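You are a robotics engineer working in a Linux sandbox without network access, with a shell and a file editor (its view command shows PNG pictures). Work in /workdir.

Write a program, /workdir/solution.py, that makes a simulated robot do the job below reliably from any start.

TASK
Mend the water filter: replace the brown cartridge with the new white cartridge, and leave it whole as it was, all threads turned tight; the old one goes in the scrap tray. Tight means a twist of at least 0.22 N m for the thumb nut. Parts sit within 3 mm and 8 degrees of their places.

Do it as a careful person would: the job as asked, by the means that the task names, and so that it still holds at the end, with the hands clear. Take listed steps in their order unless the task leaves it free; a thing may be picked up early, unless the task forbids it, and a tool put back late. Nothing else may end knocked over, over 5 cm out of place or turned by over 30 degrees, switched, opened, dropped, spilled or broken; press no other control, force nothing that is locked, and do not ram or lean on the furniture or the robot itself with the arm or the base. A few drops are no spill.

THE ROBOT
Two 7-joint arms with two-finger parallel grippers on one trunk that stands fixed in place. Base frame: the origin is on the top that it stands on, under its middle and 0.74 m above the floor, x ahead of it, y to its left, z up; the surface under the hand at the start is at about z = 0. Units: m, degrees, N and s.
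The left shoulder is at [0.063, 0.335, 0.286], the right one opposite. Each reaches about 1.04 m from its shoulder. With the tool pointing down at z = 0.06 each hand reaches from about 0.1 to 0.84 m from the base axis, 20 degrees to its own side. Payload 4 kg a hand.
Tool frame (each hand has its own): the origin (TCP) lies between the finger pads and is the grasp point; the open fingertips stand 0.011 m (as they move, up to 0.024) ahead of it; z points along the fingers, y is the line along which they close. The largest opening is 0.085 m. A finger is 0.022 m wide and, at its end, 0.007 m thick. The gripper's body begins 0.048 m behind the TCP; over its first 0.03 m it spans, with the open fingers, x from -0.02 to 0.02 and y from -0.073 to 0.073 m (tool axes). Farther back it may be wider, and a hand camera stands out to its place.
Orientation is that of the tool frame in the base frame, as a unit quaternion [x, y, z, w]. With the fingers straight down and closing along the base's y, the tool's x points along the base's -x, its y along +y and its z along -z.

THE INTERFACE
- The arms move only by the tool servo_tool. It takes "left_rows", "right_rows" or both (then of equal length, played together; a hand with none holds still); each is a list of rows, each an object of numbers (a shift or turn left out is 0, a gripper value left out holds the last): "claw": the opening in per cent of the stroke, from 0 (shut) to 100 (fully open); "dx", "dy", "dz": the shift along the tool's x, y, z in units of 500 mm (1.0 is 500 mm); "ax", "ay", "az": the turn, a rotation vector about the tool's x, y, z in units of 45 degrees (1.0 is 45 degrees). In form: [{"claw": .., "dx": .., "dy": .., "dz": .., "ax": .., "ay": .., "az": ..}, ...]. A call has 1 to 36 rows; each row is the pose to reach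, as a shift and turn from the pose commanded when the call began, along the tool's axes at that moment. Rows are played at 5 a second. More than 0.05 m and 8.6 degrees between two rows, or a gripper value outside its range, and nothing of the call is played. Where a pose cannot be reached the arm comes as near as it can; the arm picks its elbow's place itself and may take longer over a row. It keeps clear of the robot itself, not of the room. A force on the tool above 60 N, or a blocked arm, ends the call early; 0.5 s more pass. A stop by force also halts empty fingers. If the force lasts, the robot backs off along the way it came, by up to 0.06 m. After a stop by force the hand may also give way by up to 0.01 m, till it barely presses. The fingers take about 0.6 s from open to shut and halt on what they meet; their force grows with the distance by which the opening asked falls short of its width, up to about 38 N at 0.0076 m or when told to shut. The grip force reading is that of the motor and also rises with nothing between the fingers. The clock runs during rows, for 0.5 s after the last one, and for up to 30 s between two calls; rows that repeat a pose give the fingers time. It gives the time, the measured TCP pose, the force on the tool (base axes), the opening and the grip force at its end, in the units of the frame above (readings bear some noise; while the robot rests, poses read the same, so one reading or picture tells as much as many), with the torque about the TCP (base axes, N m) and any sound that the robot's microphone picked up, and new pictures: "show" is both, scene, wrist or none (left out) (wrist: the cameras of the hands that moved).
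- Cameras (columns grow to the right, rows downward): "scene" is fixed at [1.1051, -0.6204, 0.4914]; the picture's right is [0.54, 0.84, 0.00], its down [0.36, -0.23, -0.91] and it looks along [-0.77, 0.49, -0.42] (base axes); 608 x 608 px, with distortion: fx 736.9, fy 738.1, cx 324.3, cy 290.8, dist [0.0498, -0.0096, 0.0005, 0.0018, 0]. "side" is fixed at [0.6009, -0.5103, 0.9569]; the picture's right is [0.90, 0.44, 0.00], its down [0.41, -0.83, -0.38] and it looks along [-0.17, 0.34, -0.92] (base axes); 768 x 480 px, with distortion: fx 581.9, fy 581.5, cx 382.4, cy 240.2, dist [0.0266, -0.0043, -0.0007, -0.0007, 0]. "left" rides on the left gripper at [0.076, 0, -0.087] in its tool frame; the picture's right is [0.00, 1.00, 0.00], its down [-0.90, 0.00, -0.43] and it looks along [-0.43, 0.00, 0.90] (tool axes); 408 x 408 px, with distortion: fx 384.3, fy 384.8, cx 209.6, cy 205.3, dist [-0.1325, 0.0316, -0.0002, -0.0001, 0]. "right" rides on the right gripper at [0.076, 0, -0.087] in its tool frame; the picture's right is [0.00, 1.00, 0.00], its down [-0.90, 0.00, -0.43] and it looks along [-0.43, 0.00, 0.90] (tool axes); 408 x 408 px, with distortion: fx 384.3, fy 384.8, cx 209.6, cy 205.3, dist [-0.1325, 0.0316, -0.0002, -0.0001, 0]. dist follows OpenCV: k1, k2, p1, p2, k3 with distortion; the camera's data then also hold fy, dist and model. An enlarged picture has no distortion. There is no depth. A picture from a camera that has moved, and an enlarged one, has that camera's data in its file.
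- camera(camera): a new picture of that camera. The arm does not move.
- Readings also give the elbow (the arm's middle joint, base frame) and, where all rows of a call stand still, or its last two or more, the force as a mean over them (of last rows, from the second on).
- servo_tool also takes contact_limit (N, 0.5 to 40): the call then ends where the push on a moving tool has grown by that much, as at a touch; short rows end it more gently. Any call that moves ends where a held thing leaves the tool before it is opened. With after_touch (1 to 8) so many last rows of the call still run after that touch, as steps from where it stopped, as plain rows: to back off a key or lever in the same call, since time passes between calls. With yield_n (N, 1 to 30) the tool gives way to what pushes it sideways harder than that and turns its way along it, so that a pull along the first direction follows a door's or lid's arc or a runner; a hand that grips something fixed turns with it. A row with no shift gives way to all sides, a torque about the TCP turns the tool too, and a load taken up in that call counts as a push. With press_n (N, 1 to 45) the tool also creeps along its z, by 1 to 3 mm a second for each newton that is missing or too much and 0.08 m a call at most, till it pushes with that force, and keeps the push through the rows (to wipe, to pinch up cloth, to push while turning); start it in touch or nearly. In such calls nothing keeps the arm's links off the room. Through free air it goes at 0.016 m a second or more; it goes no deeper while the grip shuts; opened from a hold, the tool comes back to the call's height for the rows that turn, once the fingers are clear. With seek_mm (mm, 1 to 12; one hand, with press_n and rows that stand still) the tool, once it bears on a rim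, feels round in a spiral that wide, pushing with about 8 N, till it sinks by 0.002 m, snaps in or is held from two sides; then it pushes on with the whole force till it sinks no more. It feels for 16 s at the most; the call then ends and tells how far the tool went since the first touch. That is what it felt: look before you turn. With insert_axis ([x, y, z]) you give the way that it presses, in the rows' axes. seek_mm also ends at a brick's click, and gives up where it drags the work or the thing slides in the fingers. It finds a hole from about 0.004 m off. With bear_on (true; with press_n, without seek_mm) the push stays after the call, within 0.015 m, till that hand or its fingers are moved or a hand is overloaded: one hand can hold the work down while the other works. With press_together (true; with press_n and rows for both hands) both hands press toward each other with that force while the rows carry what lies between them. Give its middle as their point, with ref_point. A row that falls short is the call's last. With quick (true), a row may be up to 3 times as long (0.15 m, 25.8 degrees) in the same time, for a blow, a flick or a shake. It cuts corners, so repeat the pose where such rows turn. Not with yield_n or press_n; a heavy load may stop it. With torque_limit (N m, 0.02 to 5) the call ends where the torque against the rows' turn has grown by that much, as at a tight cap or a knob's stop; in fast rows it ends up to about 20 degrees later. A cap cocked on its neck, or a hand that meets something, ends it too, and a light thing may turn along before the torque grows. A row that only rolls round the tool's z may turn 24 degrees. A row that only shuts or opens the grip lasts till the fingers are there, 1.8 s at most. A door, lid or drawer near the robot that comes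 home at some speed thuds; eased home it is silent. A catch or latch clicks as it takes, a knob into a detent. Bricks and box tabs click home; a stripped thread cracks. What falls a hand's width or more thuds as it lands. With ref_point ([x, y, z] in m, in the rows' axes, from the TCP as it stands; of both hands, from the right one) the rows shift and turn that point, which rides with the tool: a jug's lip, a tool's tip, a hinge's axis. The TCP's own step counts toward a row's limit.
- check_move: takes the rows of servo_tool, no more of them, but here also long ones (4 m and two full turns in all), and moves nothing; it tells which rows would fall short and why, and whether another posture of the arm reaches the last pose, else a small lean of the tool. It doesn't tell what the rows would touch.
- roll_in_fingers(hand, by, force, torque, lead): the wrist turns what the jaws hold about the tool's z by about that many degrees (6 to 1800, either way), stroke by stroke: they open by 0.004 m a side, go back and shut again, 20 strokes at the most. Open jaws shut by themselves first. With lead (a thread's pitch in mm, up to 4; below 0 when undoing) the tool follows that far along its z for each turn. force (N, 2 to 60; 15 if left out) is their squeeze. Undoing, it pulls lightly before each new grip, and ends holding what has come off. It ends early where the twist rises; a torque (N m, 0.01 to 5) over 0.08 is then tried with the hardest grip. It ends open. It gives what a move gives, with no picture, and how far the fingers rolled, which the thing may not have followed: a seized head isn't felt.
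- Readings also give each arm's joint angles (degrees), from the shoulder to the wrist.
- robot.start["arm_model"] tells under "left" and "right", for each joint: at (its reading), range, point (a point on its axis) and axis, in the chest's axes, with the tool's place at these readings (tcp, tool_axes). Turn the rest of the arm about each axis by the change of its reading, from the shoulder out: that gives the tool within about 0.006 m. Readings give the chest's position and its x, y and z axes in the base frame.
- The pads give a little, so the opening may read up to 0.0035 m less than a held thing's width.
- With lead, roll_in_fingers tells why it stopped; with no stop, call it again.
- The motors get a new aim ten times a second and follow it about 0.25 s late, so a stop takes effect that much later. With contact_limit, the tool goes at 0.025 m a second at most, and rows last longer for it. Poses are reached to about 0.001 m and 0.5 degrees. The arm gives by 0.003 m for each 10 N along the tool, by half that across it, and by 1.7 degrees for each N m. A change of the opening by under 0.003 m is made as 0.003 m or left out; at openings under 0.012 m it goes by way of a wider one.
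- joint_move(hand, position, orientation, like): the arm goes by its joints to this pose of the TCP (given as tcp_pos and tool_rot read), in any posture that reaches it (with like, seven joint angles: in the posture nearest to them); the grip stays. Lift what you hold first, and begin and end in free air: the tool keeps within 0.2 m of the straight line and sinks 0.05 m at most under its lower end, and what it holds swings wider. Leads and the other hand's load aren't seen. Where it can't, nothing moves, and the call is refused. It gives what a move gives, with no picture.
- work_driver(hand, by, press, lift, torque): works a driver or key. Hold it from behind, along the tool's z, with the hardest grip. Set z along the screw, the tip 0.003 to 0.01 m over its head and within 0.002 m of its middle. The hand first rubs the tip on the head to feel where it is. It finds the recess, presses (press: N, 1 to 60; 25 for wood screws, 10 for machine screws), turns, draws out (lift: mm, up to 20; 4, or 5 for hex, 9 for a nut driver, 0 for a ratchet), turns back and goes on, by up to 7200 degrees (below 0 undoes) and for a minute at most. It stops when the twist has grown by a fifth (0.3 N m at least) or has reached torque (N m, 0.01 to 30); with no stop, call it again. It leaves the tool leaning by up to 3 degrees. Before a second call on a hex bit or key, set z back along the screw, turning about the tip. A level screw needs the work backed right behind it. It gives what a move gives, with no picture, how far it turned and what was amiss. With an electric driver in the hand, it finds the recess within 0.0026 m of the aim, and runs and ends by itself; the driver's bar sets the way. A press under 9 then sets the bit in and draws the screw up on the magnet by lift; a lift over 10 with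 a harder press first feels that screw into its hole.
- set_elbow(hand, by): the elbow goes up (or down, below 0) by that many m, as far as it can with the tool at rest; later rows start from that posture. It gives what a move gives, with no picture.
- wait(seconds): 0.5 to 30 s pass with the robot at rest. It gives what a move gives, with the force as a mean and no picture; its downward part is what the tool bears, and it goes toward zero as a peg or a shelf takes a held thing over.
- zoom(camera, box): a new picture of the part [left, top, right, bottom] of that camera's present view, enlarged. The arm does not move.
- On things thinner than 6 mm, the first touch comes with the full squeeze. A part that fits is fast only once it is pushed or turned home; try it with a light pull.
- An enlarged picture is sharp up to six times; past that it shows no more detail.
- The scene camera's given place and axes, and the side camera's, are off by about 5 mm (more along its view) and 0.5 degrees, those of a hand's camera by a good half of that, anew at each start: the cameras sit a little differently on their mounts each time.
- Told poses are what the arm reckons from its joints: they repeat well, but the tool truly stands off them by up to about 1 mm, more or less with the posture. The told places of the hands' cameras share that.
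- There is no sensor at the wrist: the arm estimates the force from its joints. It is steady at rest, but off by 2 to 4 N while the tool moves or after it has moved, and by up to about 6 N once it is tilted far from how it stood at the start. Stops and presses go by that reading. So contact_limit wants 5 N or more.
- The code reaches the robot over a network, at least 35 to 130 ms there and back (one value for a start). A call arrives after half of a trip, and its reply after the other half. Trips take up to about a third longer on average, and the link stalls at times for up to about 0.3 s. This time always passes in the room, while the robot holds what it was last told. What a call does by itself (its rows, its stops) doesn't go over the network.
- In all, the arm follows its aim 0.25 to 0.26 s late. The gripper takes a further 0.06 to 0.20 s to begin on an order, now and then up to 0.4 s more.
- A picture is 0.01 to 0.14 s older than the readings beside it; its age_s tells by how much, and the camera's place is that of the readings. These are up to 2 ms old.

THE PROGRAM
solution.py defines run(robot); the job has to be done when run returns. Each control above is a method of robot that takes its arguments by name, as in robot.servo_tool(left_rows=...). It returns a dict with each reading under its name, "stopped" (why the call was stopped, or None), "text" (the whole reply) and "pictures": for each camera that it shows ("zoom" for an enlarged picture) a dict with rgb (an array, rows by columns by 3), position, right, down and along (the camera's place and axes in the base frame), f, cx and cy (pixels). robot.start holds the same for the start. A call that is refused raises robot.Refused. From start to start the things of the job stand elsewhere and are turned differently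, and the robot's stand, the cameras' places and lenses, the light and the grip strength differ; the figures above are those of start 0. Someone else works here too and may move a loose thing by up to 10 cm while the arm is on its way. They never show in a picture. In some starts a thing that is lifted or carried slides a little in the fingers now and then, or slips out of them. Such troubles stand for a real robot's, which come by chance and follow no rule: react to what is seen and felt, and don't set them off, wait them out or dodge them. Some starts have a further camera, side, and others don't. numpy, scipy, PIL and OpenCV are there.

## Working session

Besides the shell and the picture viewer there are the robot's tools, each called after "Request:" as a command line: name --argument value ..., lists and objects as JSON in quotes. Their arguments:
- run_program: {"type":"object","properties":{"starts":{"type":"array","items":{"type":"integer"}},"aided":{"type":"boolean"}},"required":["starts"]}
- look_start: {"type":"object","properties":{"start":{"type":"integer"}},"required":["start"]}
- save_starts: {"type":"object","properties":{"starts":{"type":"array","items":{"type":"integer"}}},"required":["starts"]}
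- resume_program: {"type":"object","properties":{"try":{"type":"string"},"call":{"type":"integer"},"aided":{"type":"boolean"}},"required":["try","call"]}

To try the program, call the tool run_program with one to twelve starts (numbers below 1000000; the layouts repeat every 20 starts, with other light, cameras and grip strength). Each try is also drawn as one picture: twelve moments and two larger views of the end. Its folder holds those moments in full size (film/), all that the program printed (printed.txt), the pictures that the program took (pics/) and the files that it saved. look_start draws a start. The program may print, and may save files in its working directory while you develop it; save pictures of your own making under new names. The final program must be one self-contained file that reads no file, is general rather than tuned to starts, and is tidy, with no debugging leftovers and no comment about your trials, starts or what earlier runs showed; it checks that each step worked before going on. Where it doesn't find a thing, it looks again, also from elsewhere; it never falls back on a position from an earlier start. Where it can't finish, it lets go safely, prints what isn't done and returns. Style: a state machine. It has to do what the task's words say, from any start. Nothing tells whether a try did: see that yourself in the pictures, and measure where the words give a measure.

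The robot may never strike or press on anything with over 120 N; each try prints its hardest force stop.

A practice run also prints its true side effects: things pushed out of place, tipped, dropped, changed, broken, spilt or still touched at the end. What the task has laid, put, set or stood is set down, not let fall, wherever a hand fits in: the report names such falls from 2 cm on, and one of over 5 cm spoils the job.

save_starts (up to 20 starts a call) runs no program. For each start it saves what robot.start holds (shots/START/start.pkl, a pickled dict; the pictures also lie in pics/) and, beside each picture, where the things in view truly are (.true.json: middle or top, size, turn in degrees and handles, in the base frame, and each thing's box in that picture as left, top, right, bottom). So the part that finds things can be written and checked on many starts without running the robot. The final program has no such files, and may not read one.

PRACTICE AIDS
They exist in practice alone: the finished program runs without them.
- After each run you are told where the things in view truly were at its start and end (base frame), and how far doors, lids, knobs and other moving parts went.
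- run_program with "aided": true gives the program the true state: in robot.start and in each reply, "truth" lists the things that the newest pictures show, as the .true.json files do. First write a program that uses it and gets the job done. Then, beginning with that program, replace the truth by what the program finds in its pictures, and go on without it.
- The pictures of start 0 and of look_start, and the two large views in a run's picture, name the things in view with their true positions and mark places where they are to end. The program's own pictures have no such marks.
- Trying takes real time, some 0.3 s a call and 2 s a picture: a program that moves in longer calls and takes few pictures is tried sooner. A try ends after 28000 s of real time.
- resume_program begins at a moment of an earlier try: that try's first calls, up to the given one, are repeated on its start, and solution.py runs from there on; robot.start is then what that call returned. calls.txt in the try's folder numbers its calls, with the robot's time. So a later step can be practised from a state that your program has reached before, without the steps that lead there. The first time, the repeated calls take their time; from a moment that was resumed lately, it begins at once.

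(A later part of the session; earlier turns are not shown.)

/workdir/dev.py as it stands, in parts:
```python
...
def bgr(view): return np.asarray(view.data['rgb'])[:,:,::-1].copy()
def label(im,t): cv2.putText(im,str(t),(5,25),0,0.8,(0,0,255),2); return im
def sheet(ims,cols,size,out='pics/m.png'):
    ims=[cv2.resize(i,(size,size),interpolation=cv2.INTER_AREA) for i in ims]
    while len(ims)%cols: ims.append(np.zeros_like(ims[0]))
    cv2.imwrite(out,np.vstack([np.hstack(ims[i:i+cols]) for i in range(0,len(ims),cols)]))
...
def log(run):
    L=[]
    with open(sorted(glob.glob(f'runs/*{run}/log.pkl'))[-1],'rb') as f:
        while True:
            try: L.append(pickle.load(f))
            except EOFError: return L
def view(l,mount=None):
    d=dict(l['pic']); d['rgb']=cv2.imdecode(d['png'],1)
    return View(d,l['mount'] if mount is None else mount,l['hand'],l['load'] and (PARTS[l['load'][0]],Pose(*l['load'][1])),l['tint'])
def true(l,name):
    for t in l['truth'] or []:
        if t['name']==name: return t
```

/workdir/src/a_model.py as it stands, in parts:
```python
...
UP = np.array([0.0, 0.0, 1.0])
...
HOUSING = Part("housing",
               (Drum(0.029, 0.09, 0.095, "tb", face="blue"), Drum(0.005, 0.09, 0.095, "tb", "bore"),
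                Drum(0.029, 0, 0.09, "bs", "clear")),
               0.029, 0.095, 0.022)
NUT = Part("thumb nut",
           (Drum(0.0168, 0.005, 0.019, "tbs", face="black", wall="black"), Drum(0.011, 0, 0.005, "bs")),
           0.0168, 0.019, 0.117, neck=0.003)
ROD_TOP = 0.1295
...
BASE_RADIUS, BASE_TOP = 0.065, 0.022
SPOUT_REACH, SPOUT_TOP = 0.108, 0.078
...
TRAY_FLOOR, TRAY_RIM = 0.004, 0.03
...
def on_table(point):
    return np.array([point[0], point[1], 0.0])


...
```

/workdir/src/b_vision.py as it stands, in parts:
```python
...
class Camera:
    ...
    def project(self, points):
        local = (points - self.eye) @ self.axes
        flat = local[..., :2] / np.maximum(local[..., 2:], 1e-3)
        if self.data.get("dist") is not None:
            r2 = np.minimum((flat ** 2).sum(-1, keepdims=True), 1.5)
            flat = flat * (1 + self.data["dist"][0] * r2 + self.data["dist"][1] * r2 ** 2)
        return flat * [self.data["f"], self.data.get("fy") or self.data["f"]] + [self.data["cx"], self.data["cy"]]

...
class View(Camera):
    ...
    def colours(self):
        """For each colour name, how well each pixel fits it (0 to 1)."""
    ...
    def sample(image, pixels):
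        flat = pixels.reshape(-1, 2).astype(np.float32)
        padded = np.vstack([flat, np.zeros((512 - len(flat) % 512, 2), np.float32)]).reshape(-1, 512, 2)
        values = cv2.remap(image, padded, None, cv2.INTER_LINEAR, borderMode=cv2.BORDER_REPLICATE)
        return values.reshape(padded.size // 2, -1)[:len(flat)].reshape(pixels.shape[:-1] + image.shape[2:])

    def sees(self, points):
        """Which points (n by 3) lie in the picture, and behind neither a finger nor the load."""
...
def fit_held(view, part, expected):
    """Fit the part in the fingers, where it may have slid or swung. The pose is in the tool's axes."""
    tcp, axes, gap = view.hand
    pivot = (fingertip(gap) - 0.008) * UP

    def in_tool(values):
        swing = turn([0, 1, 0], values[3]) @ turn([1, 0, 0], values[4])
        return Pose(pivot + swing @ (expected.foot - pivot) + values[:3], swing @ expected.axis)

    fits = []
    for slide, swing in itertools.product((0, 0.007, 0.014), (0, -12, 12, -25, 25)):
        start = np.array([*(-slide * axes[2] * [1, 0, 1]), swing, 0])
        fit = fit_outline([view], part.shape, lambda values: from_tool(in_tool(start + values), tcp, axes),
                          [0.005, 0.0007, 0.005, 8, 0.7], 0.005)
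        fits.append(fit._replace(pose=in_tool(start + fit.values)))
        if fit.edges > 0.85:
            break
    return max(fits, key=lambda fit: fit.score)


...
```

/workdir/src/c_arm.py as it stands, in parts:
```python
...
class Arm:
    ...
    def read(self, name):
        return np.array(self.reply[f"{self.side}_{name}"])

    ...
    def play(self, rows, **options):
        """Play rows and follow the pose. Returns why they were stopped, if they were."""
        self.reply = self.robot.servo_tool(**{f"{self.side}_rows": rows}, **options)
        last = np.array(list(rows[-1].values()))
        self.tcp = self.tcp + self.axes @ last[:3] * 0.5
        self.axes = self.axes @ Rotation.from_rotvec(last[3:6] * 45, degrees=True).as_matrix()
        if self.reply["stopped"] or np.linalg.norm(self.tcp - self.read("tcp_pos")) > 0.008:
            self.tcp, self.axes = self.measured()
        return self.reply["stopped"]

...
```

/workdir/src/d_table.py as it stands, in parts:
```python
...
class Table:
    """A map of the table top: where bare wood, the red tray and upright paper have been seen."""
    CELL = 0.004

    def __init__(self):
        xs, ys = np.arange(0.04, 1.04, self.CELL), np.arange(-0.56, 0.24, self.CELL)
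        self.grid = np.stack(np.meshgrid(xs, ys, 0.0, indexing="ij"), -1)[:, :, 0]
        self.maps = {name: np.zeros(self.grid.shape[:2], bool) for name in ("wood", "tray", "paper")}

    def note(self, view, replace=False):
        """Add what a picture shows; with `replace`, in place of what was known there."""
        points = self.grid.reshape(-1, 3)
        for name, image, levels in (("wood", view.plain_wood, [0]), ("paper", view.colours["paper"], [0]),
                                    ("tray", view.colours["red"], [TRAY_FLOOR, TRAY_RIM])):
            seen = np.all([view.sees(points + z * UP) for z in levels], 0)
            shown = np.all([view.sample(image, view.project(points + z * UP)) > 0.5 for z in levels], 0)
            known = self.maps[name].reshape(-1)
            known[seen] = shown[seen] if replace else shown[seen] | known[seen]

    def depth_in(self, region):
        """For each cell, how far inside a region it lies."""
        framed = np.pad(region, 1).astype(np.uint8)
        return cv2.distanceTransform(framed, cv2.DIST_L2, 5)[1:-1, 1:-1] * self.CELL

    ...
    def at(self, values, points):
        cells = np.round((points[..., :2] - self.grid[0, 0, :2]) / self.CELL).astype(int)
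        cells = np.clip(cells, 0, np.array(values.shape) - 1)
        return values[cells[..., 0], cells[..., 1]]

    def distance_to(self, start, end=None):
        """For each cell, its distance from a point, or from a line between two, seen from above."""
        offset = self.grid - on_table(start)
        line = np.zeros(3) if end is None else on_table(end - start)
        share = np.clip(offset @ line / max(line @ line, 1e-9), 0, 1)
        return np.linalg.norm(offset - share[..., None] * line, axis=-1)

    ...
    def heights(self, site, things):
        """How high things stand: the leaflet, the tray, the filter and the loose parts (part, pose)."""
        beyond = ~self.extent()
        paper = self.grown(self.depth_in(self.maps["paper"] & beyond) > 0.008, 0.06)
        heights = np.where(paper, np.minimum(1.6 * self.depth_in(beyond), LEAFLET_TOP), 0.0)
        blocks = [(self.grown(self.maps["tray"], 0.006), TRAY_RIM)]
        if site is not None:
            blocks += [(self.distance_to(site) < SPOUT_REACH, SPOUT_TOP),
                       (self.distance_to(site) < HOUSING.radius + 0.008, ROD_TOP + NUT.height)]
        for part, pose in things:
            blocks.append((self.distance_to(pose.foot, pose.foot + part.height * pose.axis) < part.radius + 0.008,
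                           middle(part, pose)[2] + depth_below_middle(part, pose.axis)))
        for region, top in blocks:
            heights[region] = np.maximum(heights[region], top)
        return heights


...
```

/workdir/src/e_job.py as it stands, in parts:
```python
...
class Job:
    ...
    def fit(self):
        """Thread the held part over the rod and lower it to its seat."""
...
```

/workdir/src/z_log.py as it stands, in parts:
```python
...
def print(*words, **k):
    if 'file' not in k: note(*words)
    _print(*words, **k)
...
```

```bash
cd /workdir && sed -n 285,335p src/e_job.py; ls runs; du -sh runs; ls runs/013_start129; head -c 6000 runs/013_start129/notes.txt
```

```text
    def nut_grasp(self):
        """The nut's pose on the rod, and where the TCP goes to take it."""
        pose = Pose(self.site + (NUT.seat + self.nut_rise) * UP, UP)
        return pose, grasp_tcp(NUT, pose, hand_axes(0))

    def go_to_nut(self, yaw):
        """Bring the open fingers round the nut, turned by `yaw` from their easiest attitude."""
        self.over_filter(0.19, yaw, open_gap(NUT))
        pose, tcp = self.nut_grasp()
        self.take(NUT, pose, tcp, hand_axes(outward(self.site) + yaw))
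        self.held = None

    def regrip_nut(self, turned):
        """After a stroke of so many degrees, open, go back and take the nut again."""
        self.nut_rise = float(np.clip(self.nut_rise + PITCH * turned / 360, 0, THREAD + 0.002))
        if self.arm.roll(-turned, gap=open_gap(NUT)):
            raise Setback(self.arm.reply["stopped"])
        self.arm.move(on_table(self.arm.tcp) + self.nut_grasp()[1][2] * UP, gap=0)
        self.arm.set_gap(0)
        if not self.gripping(NUT):
            raise Setback("the fingers missed the thumb nut")

    def nut_is_fast(self):
        """Try the held nut with a light pull."""
        start = self.arm.tcp
        self.arm.move(start, rest=True)
        before = self.arm.read("contact_force")[2]
        self.arm.move(start + 0.003 * UP, rest=True)
        pull = before - self.arm.read("contact_force")[2]
        note("pull", round(pull, 1), round(self.nut_rise * 1000, 1))
        self.arm.move(start)
        return pull > 4

    # -------------------------------------------------------------- the states

    def survey(self):
        """Move the idle hand aside, map the table and find the filter."""
        if not self.calibrated:
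            idle = Arm(self.robot, "left") if not self.setbacks else None
            if idle:
                idle.move(idle.tcp + 0.06 * UP)
                idle.move(IDLE_PLACE)
                axes = hand_axes(0, SURVEY[0][2])
                self.arm.unwind(self.eye.viewpoint(on_table(SURVEY[0][0]), SURVEY[0][1], axes), axes)
        views = self.map_table()
        self.eye.wood_tint = float(np.mean([view.wood_tint for view in views]))
        body = assembly(self.stack, self.nut_rise)
        self.site = on_table(self.search(body, itertools.chain(views[1:], self.survey_views((2, 0, 3, 4, 5)))).foot)
        return State.CHOOSE if self.calibrated else State.CALIBRATE

    def calibrate(self):
002_start0
003_start0
004_start2
005_start4
007_start2
008_start2
009_start2
010_start2
011_start2
012_start100
012_start103
012_start107
012_start108
012_start109
012_start110
012_start113
012_start117
013_start120
013_start124
013_start129
336M	runs
calls.txt
film
film.png
log.pkl
notes.txt
pics
printed.txt
solution.py
[0] SURVEY #0
search filter [ 0.479 -0.173  0.063] 0.74 1.00 0.69 #3
[14] CALIBRATE #3
filter 4 [ 481.  -173.1   -2.3] 0.46 1.00 #4
filter 4 [ 481.2 -173.    -2. ] 0.43 1.00 #6
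mount [ 4.851e+02 -1.702e+02 -1.000e-01] [-2.6 -1.2 -6. ] [0.42 0.27 0.06] 0.73 #11
[48] FIND #11
search white cartridge [ 0.838 -0.146  0.042] 0.81 1.00 0.96 #13
[51] UNSCREW #13
filter 4 [ 484.6 -169.9   -0.7] 0.69 1.00 #14
pull 6.2 6.7 #14
pull 5.9 7.1 #14
pull 1.8 7.5 #14
hold thumb nut [ 0.1  0.  23.7] slant -0.4 was [ 0.  0. 28.] -0.0 0.99 1.00 #15
[213] PARK #15
option -0.71 [ 0.332 -0.288  0.024] yaw 9 z [-0.01 -0.   -1.  ] #15
hold thumb nut [-0.1  0.1 23.8] slant -0.4 was [ 0.1  0.  23.7] -0.4 0.99 1.00 #17
touch [-0.7  1.7  1.1] #17
[227] TAKE_OFF #17
filter 3 [ 485.4 -170.     0.5] 0.76 1.00 #18
hold housing [-0.5  0.1 84.7] slant -0.6 was [ 0.2 -0.  86.3] -0.2 0.96 1.00 #19
[249] PARK #19
option -0.73 [ 0.645 -0.28   0.085] yaw 5 z [-0.01 -0.   -1.  ] #19
hold housing [-0.5 -0.4 84.8] slant -0.6 was [-0.5  0.1 84.7] -0.6 0.98 1.00 #21
touch [-0.1 -0.7  1.6] #21
[262] TAKE_OFF #21
filter 2 [ 485.2 -169.6    0.6] 0.72 1.00 #22
hold sealing collar [-1.6  0.1 23.5] slant -0.3 was [-0.3 -0.  24.8] -0.0 1.00 1.00 #23
[276] PARK #23
option -0.61 [ 0.634 -0.059  0.024] yaw 25 z [-0.01 -0.   -1.  ] #23
hold sealing collar [-1.6  0.  23.5] slant -0.2 was [-1.6  0.1 23.5] -0.3 0.99 1.00 #25
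touch [1.1 0.4 1.4] #25
[288] TAKE_OFF #25
filter 1 [ 485.6 -169.7    1.3] 0.79 1.00 #26
hold brown cartridge [-0.9  0.1 71.8] slant -0.6 was [ 0.5  0.  70.7] -0.5 0.99 0.20 #27
[310] DISCARD #27
option -0.8 [ 0.26  -0.1    0.075] yaw 49 z [-0.01 -0.01 -1.  ] #27
hold brown cartridge [-0.6  0.2 73.5] slant -0.7 was [ 0.5  0.  70.7] -0.5 1.00 0.24 #29
touch [-1.   0.2  5.2] #29
[322] FETCH #29
option 1.06 [ 0.829 -0.148  0.08 ] yaw 13 z [ 0.33  0.08 -0.94] #29
loose white cartridge [ 832.3 -147.1   51.4] [0. 0. 1.] 0.99 1.00 #30
hold white cartridge [-22.1   0.1  66.8] slant 19.7 was [-20.4  -0.   66.3] 19.8 0.99 1.00 #31
[340] PARK #31
option -0.53 [ 0.758 -0.248  0.07 ] yaw 7 z [ 0.33  0.04 -0.94] #31
hold white cartridge [-22.4   0.2  67.1] slant 19.6 was [-22.1   0.1  66.8] 19.7 0.99 0.98 #33
touch [-0.3  0.1  2. ] #33
[350] FETCH #33
option 1.06 [ 0.757 -0.248  0.069] yaw 7 z [ 0.34  0.04 -0.94] #33
loose white cartridge [ 761.3 -247.3   41.8] [0. 0. 1.] 0.98 1.00 #34
hold white cartridge [-22.4   0.2  67.4] slant 19.7 was [-20.   -0.   66.6] 19.9 0.98 1.00 #35
[366] PARK #35
option -0.53 [ 0.758 -0.244  0.071] yaw 7 z [ 0.33  0.04 -0.94] #35
hold white cartridge [-22.5   0.3  67.6] slant 19.7 was [-22.4   0.2  67.4] 19.7 0.99 0.95 #37
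touch [ 0.3 -0.7  1.8] #37
[375] FETCH #37
option 1.06 [ 0.757 -0.244  0.069] yaw 7 z [ 0.34  0.04 -0.94] #37
loose white cartridge [ 761.9 -243.8   41.8] [0. 0. 1.] 0.98 1.00 #38
hold white cartridge [-22.7   0.7  67.1] slant 19.8 was [-20.5   0.   66.3] 19.9 0.99 1.00 #39
[390] PARK #39
option -0.53 [ 0.759 -0.244  0.071] yaw 7 z [ 0.34  0.05 -0.94] #39
hold white cartridge [-22.8   0.7  67.3] slant 19.8 was [-22.7   0.7  67.1] 19.8 0.99 0.98 #41
touch [-0.1 -0.   2. ] #41
[400] FETCH #41
option 1.06 [ 0.757 -0.244  0.069] yaw 7 z [ 0.34  0.04 -0.94] #41
loose white cartridge [ 761.4 -243.1   41.8] [0. 0. 1.] 0.98 1.00 #42
hold white cartridge [-23.3   0.7  67.5] slant 19.6 was [-21.4   0.   66.4] 19.7 0.98 1.00 #43
[415] PARK #43
option -0.53 [ 0.759 -0.244  0.071] yaw 7 z [ 0.33  0.05 -0.94] #43
hold white cartridge [-23.5   0.7  67.7] slant 19.6 was [-23.3   0.7  67.5] 19.6 0.99 1.00 #45
touch [1.  0.4 1.7] #45
[424] FETCH #45
option 1.06 [ 0.757 -0.244  0.069] yaw 7 z [ 0.34  0.04 -0.94] #45
loose white cartridge [ 762.5 -242.7   41.7] [0. 0. 1.] 1.00 1.00 #46
hold white cartridge [-22.3   0.8  67.2] slant 19.6 was [-20.2   0.   66.3] 19.8 1.00 1.00 #47
[439] PARK #47
option -0.53 [ 0.758 -0.244  0.071] yaw 7 z [ 0.33  0.05 -0.94] #47
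Setback in PARK: stopped in row 4 (right hand): the held thing left the tool; the commanded pose is now the measured one #47
[441] RECOVER #47
[444] FIND #47
on rod white cartridge [-4.1  2.   1.9] 0.20 0.54 #48
search white cartridge [ 0.742 -0.246  0.041] 0.80 1.00 0.99 #50
[452] FETCH #50
option 0.0 [ 0.741 -0.247  0.074] yaw 7 z [ 0.  0. -1.] #50
loose white cartridge [ 743.8 -245.9   41.1] [0. 0. 1.] 0.98 1.00 #51
hold white cartridge [-2.1  0.2 71.8] slant -0.4 was [-0.3 -0.  70.7] -0.2 0.99 1.00 #52
[476] FIT #52
filter 0 [ 484.5 -170.2   -1.1] 0.77 1.00 #53
tip [ 1.   0.2 -0. ] 0.94 #54
hold white cartridge [-2.2  0.  72.1] slant -0.5 was [-2.1  0.2 71.8] -0.4 0.99 0.18 #55
[481] PARK #55
option -0.54 [ 0.419 -0.332  0.072] yaw 0 z [-0.01  0.   -1.  ] #55
hold white cartridge [-2.1  0.1 72. ] slant -0.5 was [-2.1  0.2 71.8] -0.4 0.99 0.37 #57
touch [ 0.1 -1.9  2.2] #57
[493] FETCH #57
option 0.0 [ 0.416 -0.332  0.07 ] yaw 0 z [ 0.  0. -1.] #57
loose white cartridge [ 417.9 -332.9   41.3] [0. 0. 1.] 1.00 1.00 #58
hold white cartridge [-2.   0.6 70.4] slant -0.1 was [-0.3  0.  69.4] 0.2 1.00 0.58 #59
[508] FIT #59
filter 0 [ 484.7 -170.    -1.2] 0.77 1.00 #60
tip [0.8 0.1 0. ] 0.98 #61
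hold white cartridge [-2.   0.6 70.5] slant -0.1 was [-2.   0.6 70.4] -0.1 0.99 0.09 #62
[513] PARK #62
option -0.56 [ 0.418 -0.332  0.07 ] yaw 0 z [-0.    0.01 -1.  ] #62
hold white cartridge [-2.   0.7 70.4] slant -0.1 was [-2.   0.6 70.4] -0.1 0.99 0.31 #64
touch [-0.1  0.6  2.2] #64
[525] FETCH #64
option 0.0 [ 0.416 -0.332  0.07 ] yaw 0 z [ 0.  0. -1.] #64
loose white cartridge [ 418.  -331.1   41.4] [0. 0. 1.] 0.98 1.00 #65
hold white cartridge [-1.8 -0.1 70.6] slant -0.5 was [ 0.2 -0.  69.2] 0.1 1.00 0.59 #66
[540] FIT #66
filter 0 [ 484.6 -170.    -1.3] 0.82 1.00 #67
tip [ 0.9  0.2 -0. ] 0.99 #68
hold white cartridge [-1.8 -0.2 70.7] slant -0.5 was [-1.8 -0.1 70.6] -0.5 0.99 0.14 #69
[544] PARK #69
option -0.57 [ 0.418 -0.332  0.071] yaw 0 z [-0.01 -0.   -1.  ] #69
hold white cartridge [-1.8 -0.1 70.6] slant -0.5 was [-1.8 -0.1 70.6] -0.5 0.99 0.33 #71
touch 
```

View /workdir/start0/pics/000_scene.png

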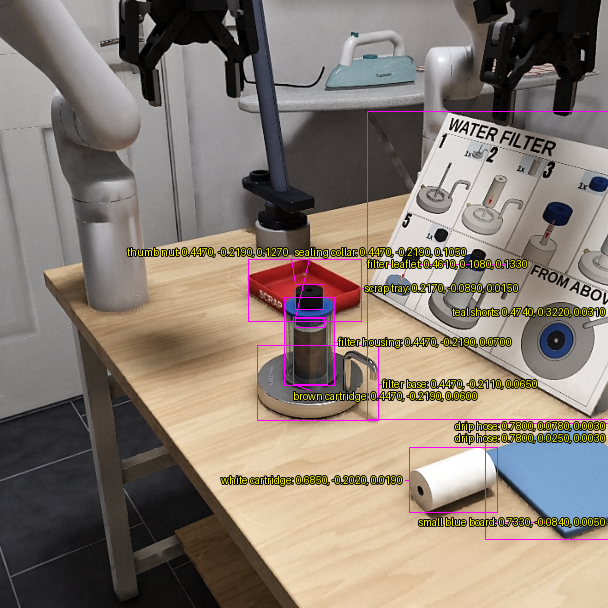

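```bash
cd /workdir && grep -n -B8 -A12 "^seat" runs/013_start129/notes.txt | cut -c1-200 | head -70; grep -n "Setback" runs/013_start129/notes.txt | cut -c1-220; head -5 runs/013_start129/calls.txt | cut -c1-400; wc -l runs/013_start129/calls.txt
```

```text
225-[869] FETCH #135
226-option 0.0 [ 0.416 -0.332  0.07 ] yaw 0 z [ 0.  0. -1.] #135
227-loose white cartridge [ 418.1 -331.5   41.3] [0. 0. 1.] 0.98 1.00 #136
228-hold white cartridge [-1.6  0.2 70.9] slant -0.3 was [ 0.1  0.  69.9] 0.0 0.99 0.58 #137
229-[884] FIT #137
230-filter 0 [ 484.7 -169.9   -1.4] 0.78 1.00 #138
231-tip [ 0.9  0.2 -0. ] 0.98 #139
232-hold white cartridge [-1.5  0.  76. ] slant -0.3 was [-1.6  0.2 70.9] -0.3 1.00 0.40 #140
233:seat white cartridge 97.0 [0.1 0.4 1.5] True #140
234-Setback in FIT: the white cartridge did not go down to its seat #140
235-[897] RECOVER #140
236-[899] FIT #140
237-filter 0 [ 484.8 -170.    -1.2] 0.77 1.00 #141
238-tip [ 0.9  0.2 -0. ] 0.96 #142
239-hold white cartridge [-1.6  0.  76. ] slant -0.3 was [-1.5  0.  76. ] -0.3 0.99 0.29 #143
240-[902] PARK #143
241-option -0.57 [ 0.418 -0.332  0.076] yaw 0 z [-0.01  0.   -1.  ] #143
242-hold white cartridge [-1.5  0.2 75.9] slant -0.3 was [-1.5  0.  76. ] -0.3 0.99 0.58 #145
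243-touch [0.3 0.3 2.2] #145
244-[914] FETCH #145
245-option 0.0 [ 0.416 -0.332  0.07 ] yaw 0 z [ 0.  0. -1.] #145
78:Setback in PARK: stopped in row 4 (right hand): the held thing left the tool; the commanded pose is now the measured one #47
122:Setback in FETCH: stopped in row 5 (right hand): the held thing left the tool; the commanded pose is now the measured one #72
160:Setback in FETCH: stopped in row 5 (right hand): the held thing left the tool; the commanded pose is now the measured one #96
234:Setback in FIT: the white cartridge did not go down to its seat #140
415:Setback in FETCH: stopped in row 5 (right hand): the held thing left the tool; the commanded pose is now the measured one #244
471:Setback in FIT: stopped in row 4 (right hand): the held thing left the tool; the commanded pose is now the measured one #280
1 1.0 s servo_tool
2 3.4 s servo_tool
3 8.8 s joint_move
4 11.1 s servo_tool
5 11.2 s camera
1236 runs/013_start129/calls.txt
```

```bash
cd /workdir && grep -c "left the tool" runs/013_start12[04]/notes.txt; grep -c FETCH runs/013_start12[04]/notes.txt; python3 - <<'E'
from dev import *
L=log('013_start129')
ims=[label(bgr(view(L[i])),f"{i} {L[i]['tag'][-22:]}") for i in (0,1,3,6,16,28,137,138,139)]
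sheet(ims,3,400)
E
```

```text
runs/013_start120/notes.txt:0
runs/013_start124/notes.txt:0
runs/013_start120/notes.txt:9
runs/013_start124/notes.txt:6
```

View /workdir/pics/m.png

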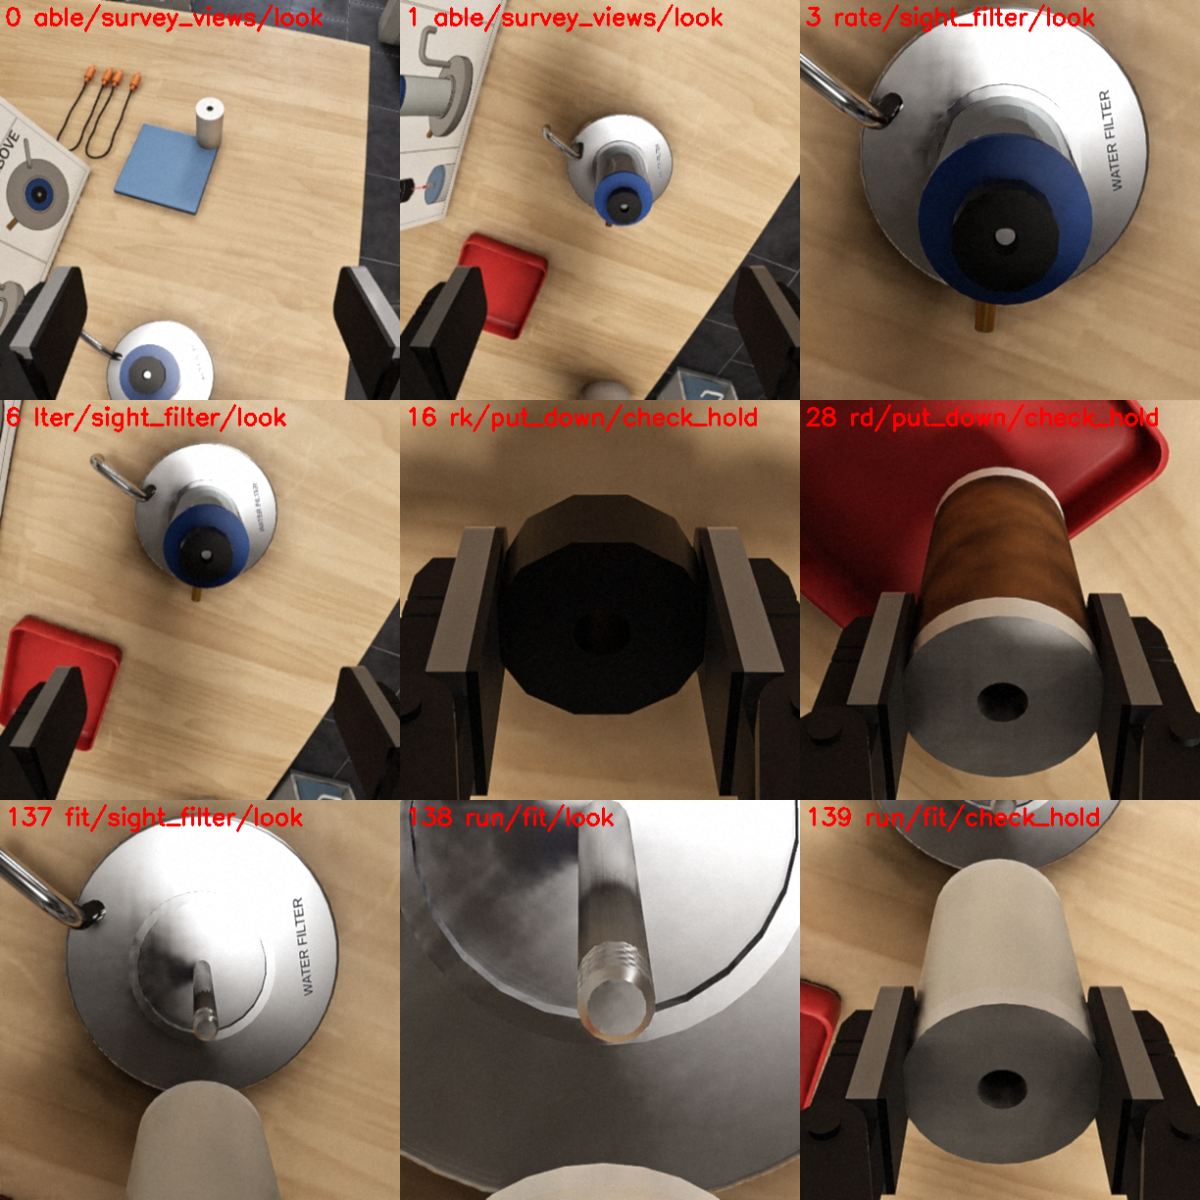

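```bash
cd /workdir && cp -r src src_v1 && python3 - <<'E'
import re
def sub(path, old, new, count=1):
    s=open(path).read()
    assert old in s, (path, old[:60])
    open(path,'w').write(s.replace(old,new,count))

# vision: a held part is judged by its edges alone
sub('src/b_vision.py', "    return max(fits, key=lambda fit: fit.score)\n", "    return max(fits, key=lambda fit: fit.edges)\n")
# arm
sub('src/c_arm.py', '''        if self.reply["stopped"] or np.linalg.norm(self.tcp - self.read("tcp_pos")) > 0.008:''',
 '''        if self.reply["stopped"] or "press_n" in options or np.linalg.norm(self.tcp - self.read("tcp_pos")) > 0.008:''')
# table: where the spout is not
sub('src/d_table.py', '''    """A map of the table top: where bare wood, the red tray and upright paper have been seen."""''',
 '''    """Maps of the table top: where bare wood, the red tray, paper and free air at the spout's height were seen."""''')
sub('src/d_table.py', '''for name in ("wood", "tray", "paper")}''', '''for name in ("wood", "tray", "paper", "air")}''')
sub('src/d_table.py', '''        for name, image, levels in (("wood", view.plain_wood, [0]), ("paper", view.colours["paper"], [0]),
                                    ("tray", view.colours["red"], [TRAY_FLOOR, TRAY_RIM])):
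            seen = np.all([view.sees(points + z * UP) for z in levels], 0)
            shown = np.all([view.sample(image, view.project(points + z * UP)) > 0.5 for z in levels], 0)
            known = self.maps[name].reshape(-1)
            known[seen] = shown[seen] if replace else shown[seen] | known[seen]
''', '''        for name, image, levels, margin in (("wood", view.plain_wood, [0], 0), ("paper", view.colours["paper"], [0], 0),
                                            ("tray", view.colours["red"], [TRAY_FLOOR, TRAY_RIM], 0),
                                            ("air", view.plain_wood, [SPOUT_TOP - 0.005], 0.01)):
            known = self.maps[name]
            seen = np.all([view.sees(points + z * UP) for z in levels], 0).reshape(known.shape)
            shown = np.all([view.sample(image, view.project(self.grid + z * UP)) > 0.5 for z in levels], 0)
            shown = self.depth_in(shown & seen) > margin
            known[seen] = shown[seen] if replace else shown[seen] | known[seen]
''')
sub('src/d_table.py', '''            blocks += [(self.distance_to(site) < SPOUT_REACH, SPOUT_TOP),
                       (self.distance_to(site) < HOUSING.radius + 0.008, ROD_TOP + NUT.height)]
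''', '''            blocks += [(self.distance_to(site) < BASE_RADIUS + 0.02, BASE_TOP / 2),
                       (self.distance_to(site) < BASE_RADIUS + 0.003, BASE_TOP),
                       (self.distance_to(site) < HOUSING.radius + 0.008, ROD_TOP + NUT.height)]
            blocks += [(self.distance_to(site, site + SPOUT_REACH * way) < 0.008, SPOUT_TOP)
                       for way in map(heading, range(0, 360, 6)) if not self.at(self.maps["air"], site + 0.082 * way)]
''')
E
cat > t11.py <<'E'
from dev import *
ims=[]
for s in (100,103,107,108,109,110,113,117):
    L=log(f'012_start{s}')
    T=Table()
    for l in L[:9]:
        if l['pic'].get('dist') is not None: T.note(view(l))
    site=None
    for l in L:
        t=true(l,'filter housing')
        if t: site=on_table(t.get('middle') or t.get('top')); break
    h=T.heights(site,[])
    im=np.dstack([T.maps['wood']*80+T.maps['air']*60,np.clip(h/0.14*255,0,255),T.maps['tray']*255]).astype(np.uint8)[::-1,::-1]
    ims.append(label(cv2.resize(im,(400,500),interpolation=cv2.INTER_NEAREST)[100:],s)); ims.append(bgr(view(L[1])))
sheet(ims,4,320)
E
python3 t11.py
```

```text
Traceback (most recent call last):
  File "/workdir/t11.py", line 11, in <module>
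    if t: site=on_table(t.get('middle') or t.get('top')); break
               ~~~~~~~~^^^^^^^^^^^^^^^^^^^^^^^^^^^^^^^^^
  File "<string>", line 114, in on_table
TypeError: 'NoneType' object is not subscriptable
```

View /workdir/pics/m.png

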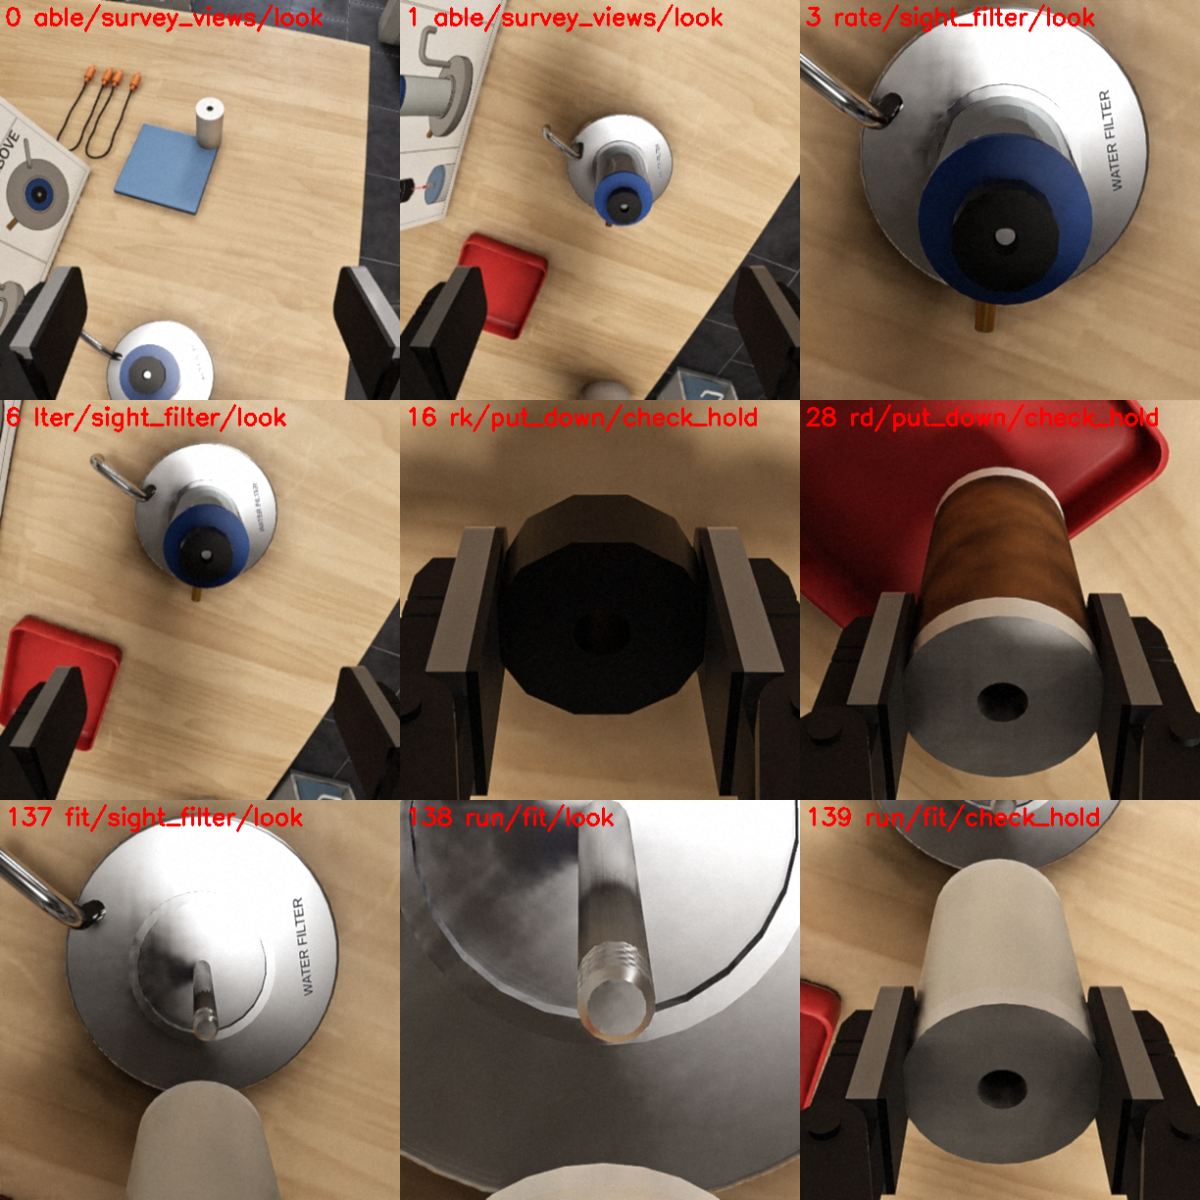

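```bash
cd /workdir && python3 - <<'E'
from dev import *
L=log('012_start100')
for t in L[1]['truth'][:4]: print(t)
E
```

```text
{'name': 'filter base', 'centre': [0.447, -0.212, 0.065], 'size': [0.16, 0.142, 0.129], 'yaw': -30.0, 'tilt': 0, 'foot_top_z': [0.0, 0.129]}
{'name': 'white cartridge', 'centre': [0.685, -0.202, 0.019], 'size': [0.04, 0.04, 0.076], 'yaw': -5.0, 'tilt': 90, 'foot_top_z': [-0.009, 0.048]}
{'name': 'sealing collar', 'centre': [0.447, -0.219, 0.105], 'size': [0.036, 0.036, 0.014], 'yaw': -30.0, 'tilt': 0, 'foot_top_z': [0.098, 0.112]}
{'name': 'filter housing', 'centre': [0.447, -0.219, 0.07], 'size': [0.058, 0.058, 0.095], 'yaw': -30.0, 'tilt': 0, 'foot_top_z': [0.022, 0.117]}
```

```bash
cd /workdir && sed -i "s/t.get('middle') or t.get('top')/t['centre']/" t11.py && python3 t11.py
```

```text
(no output)
```

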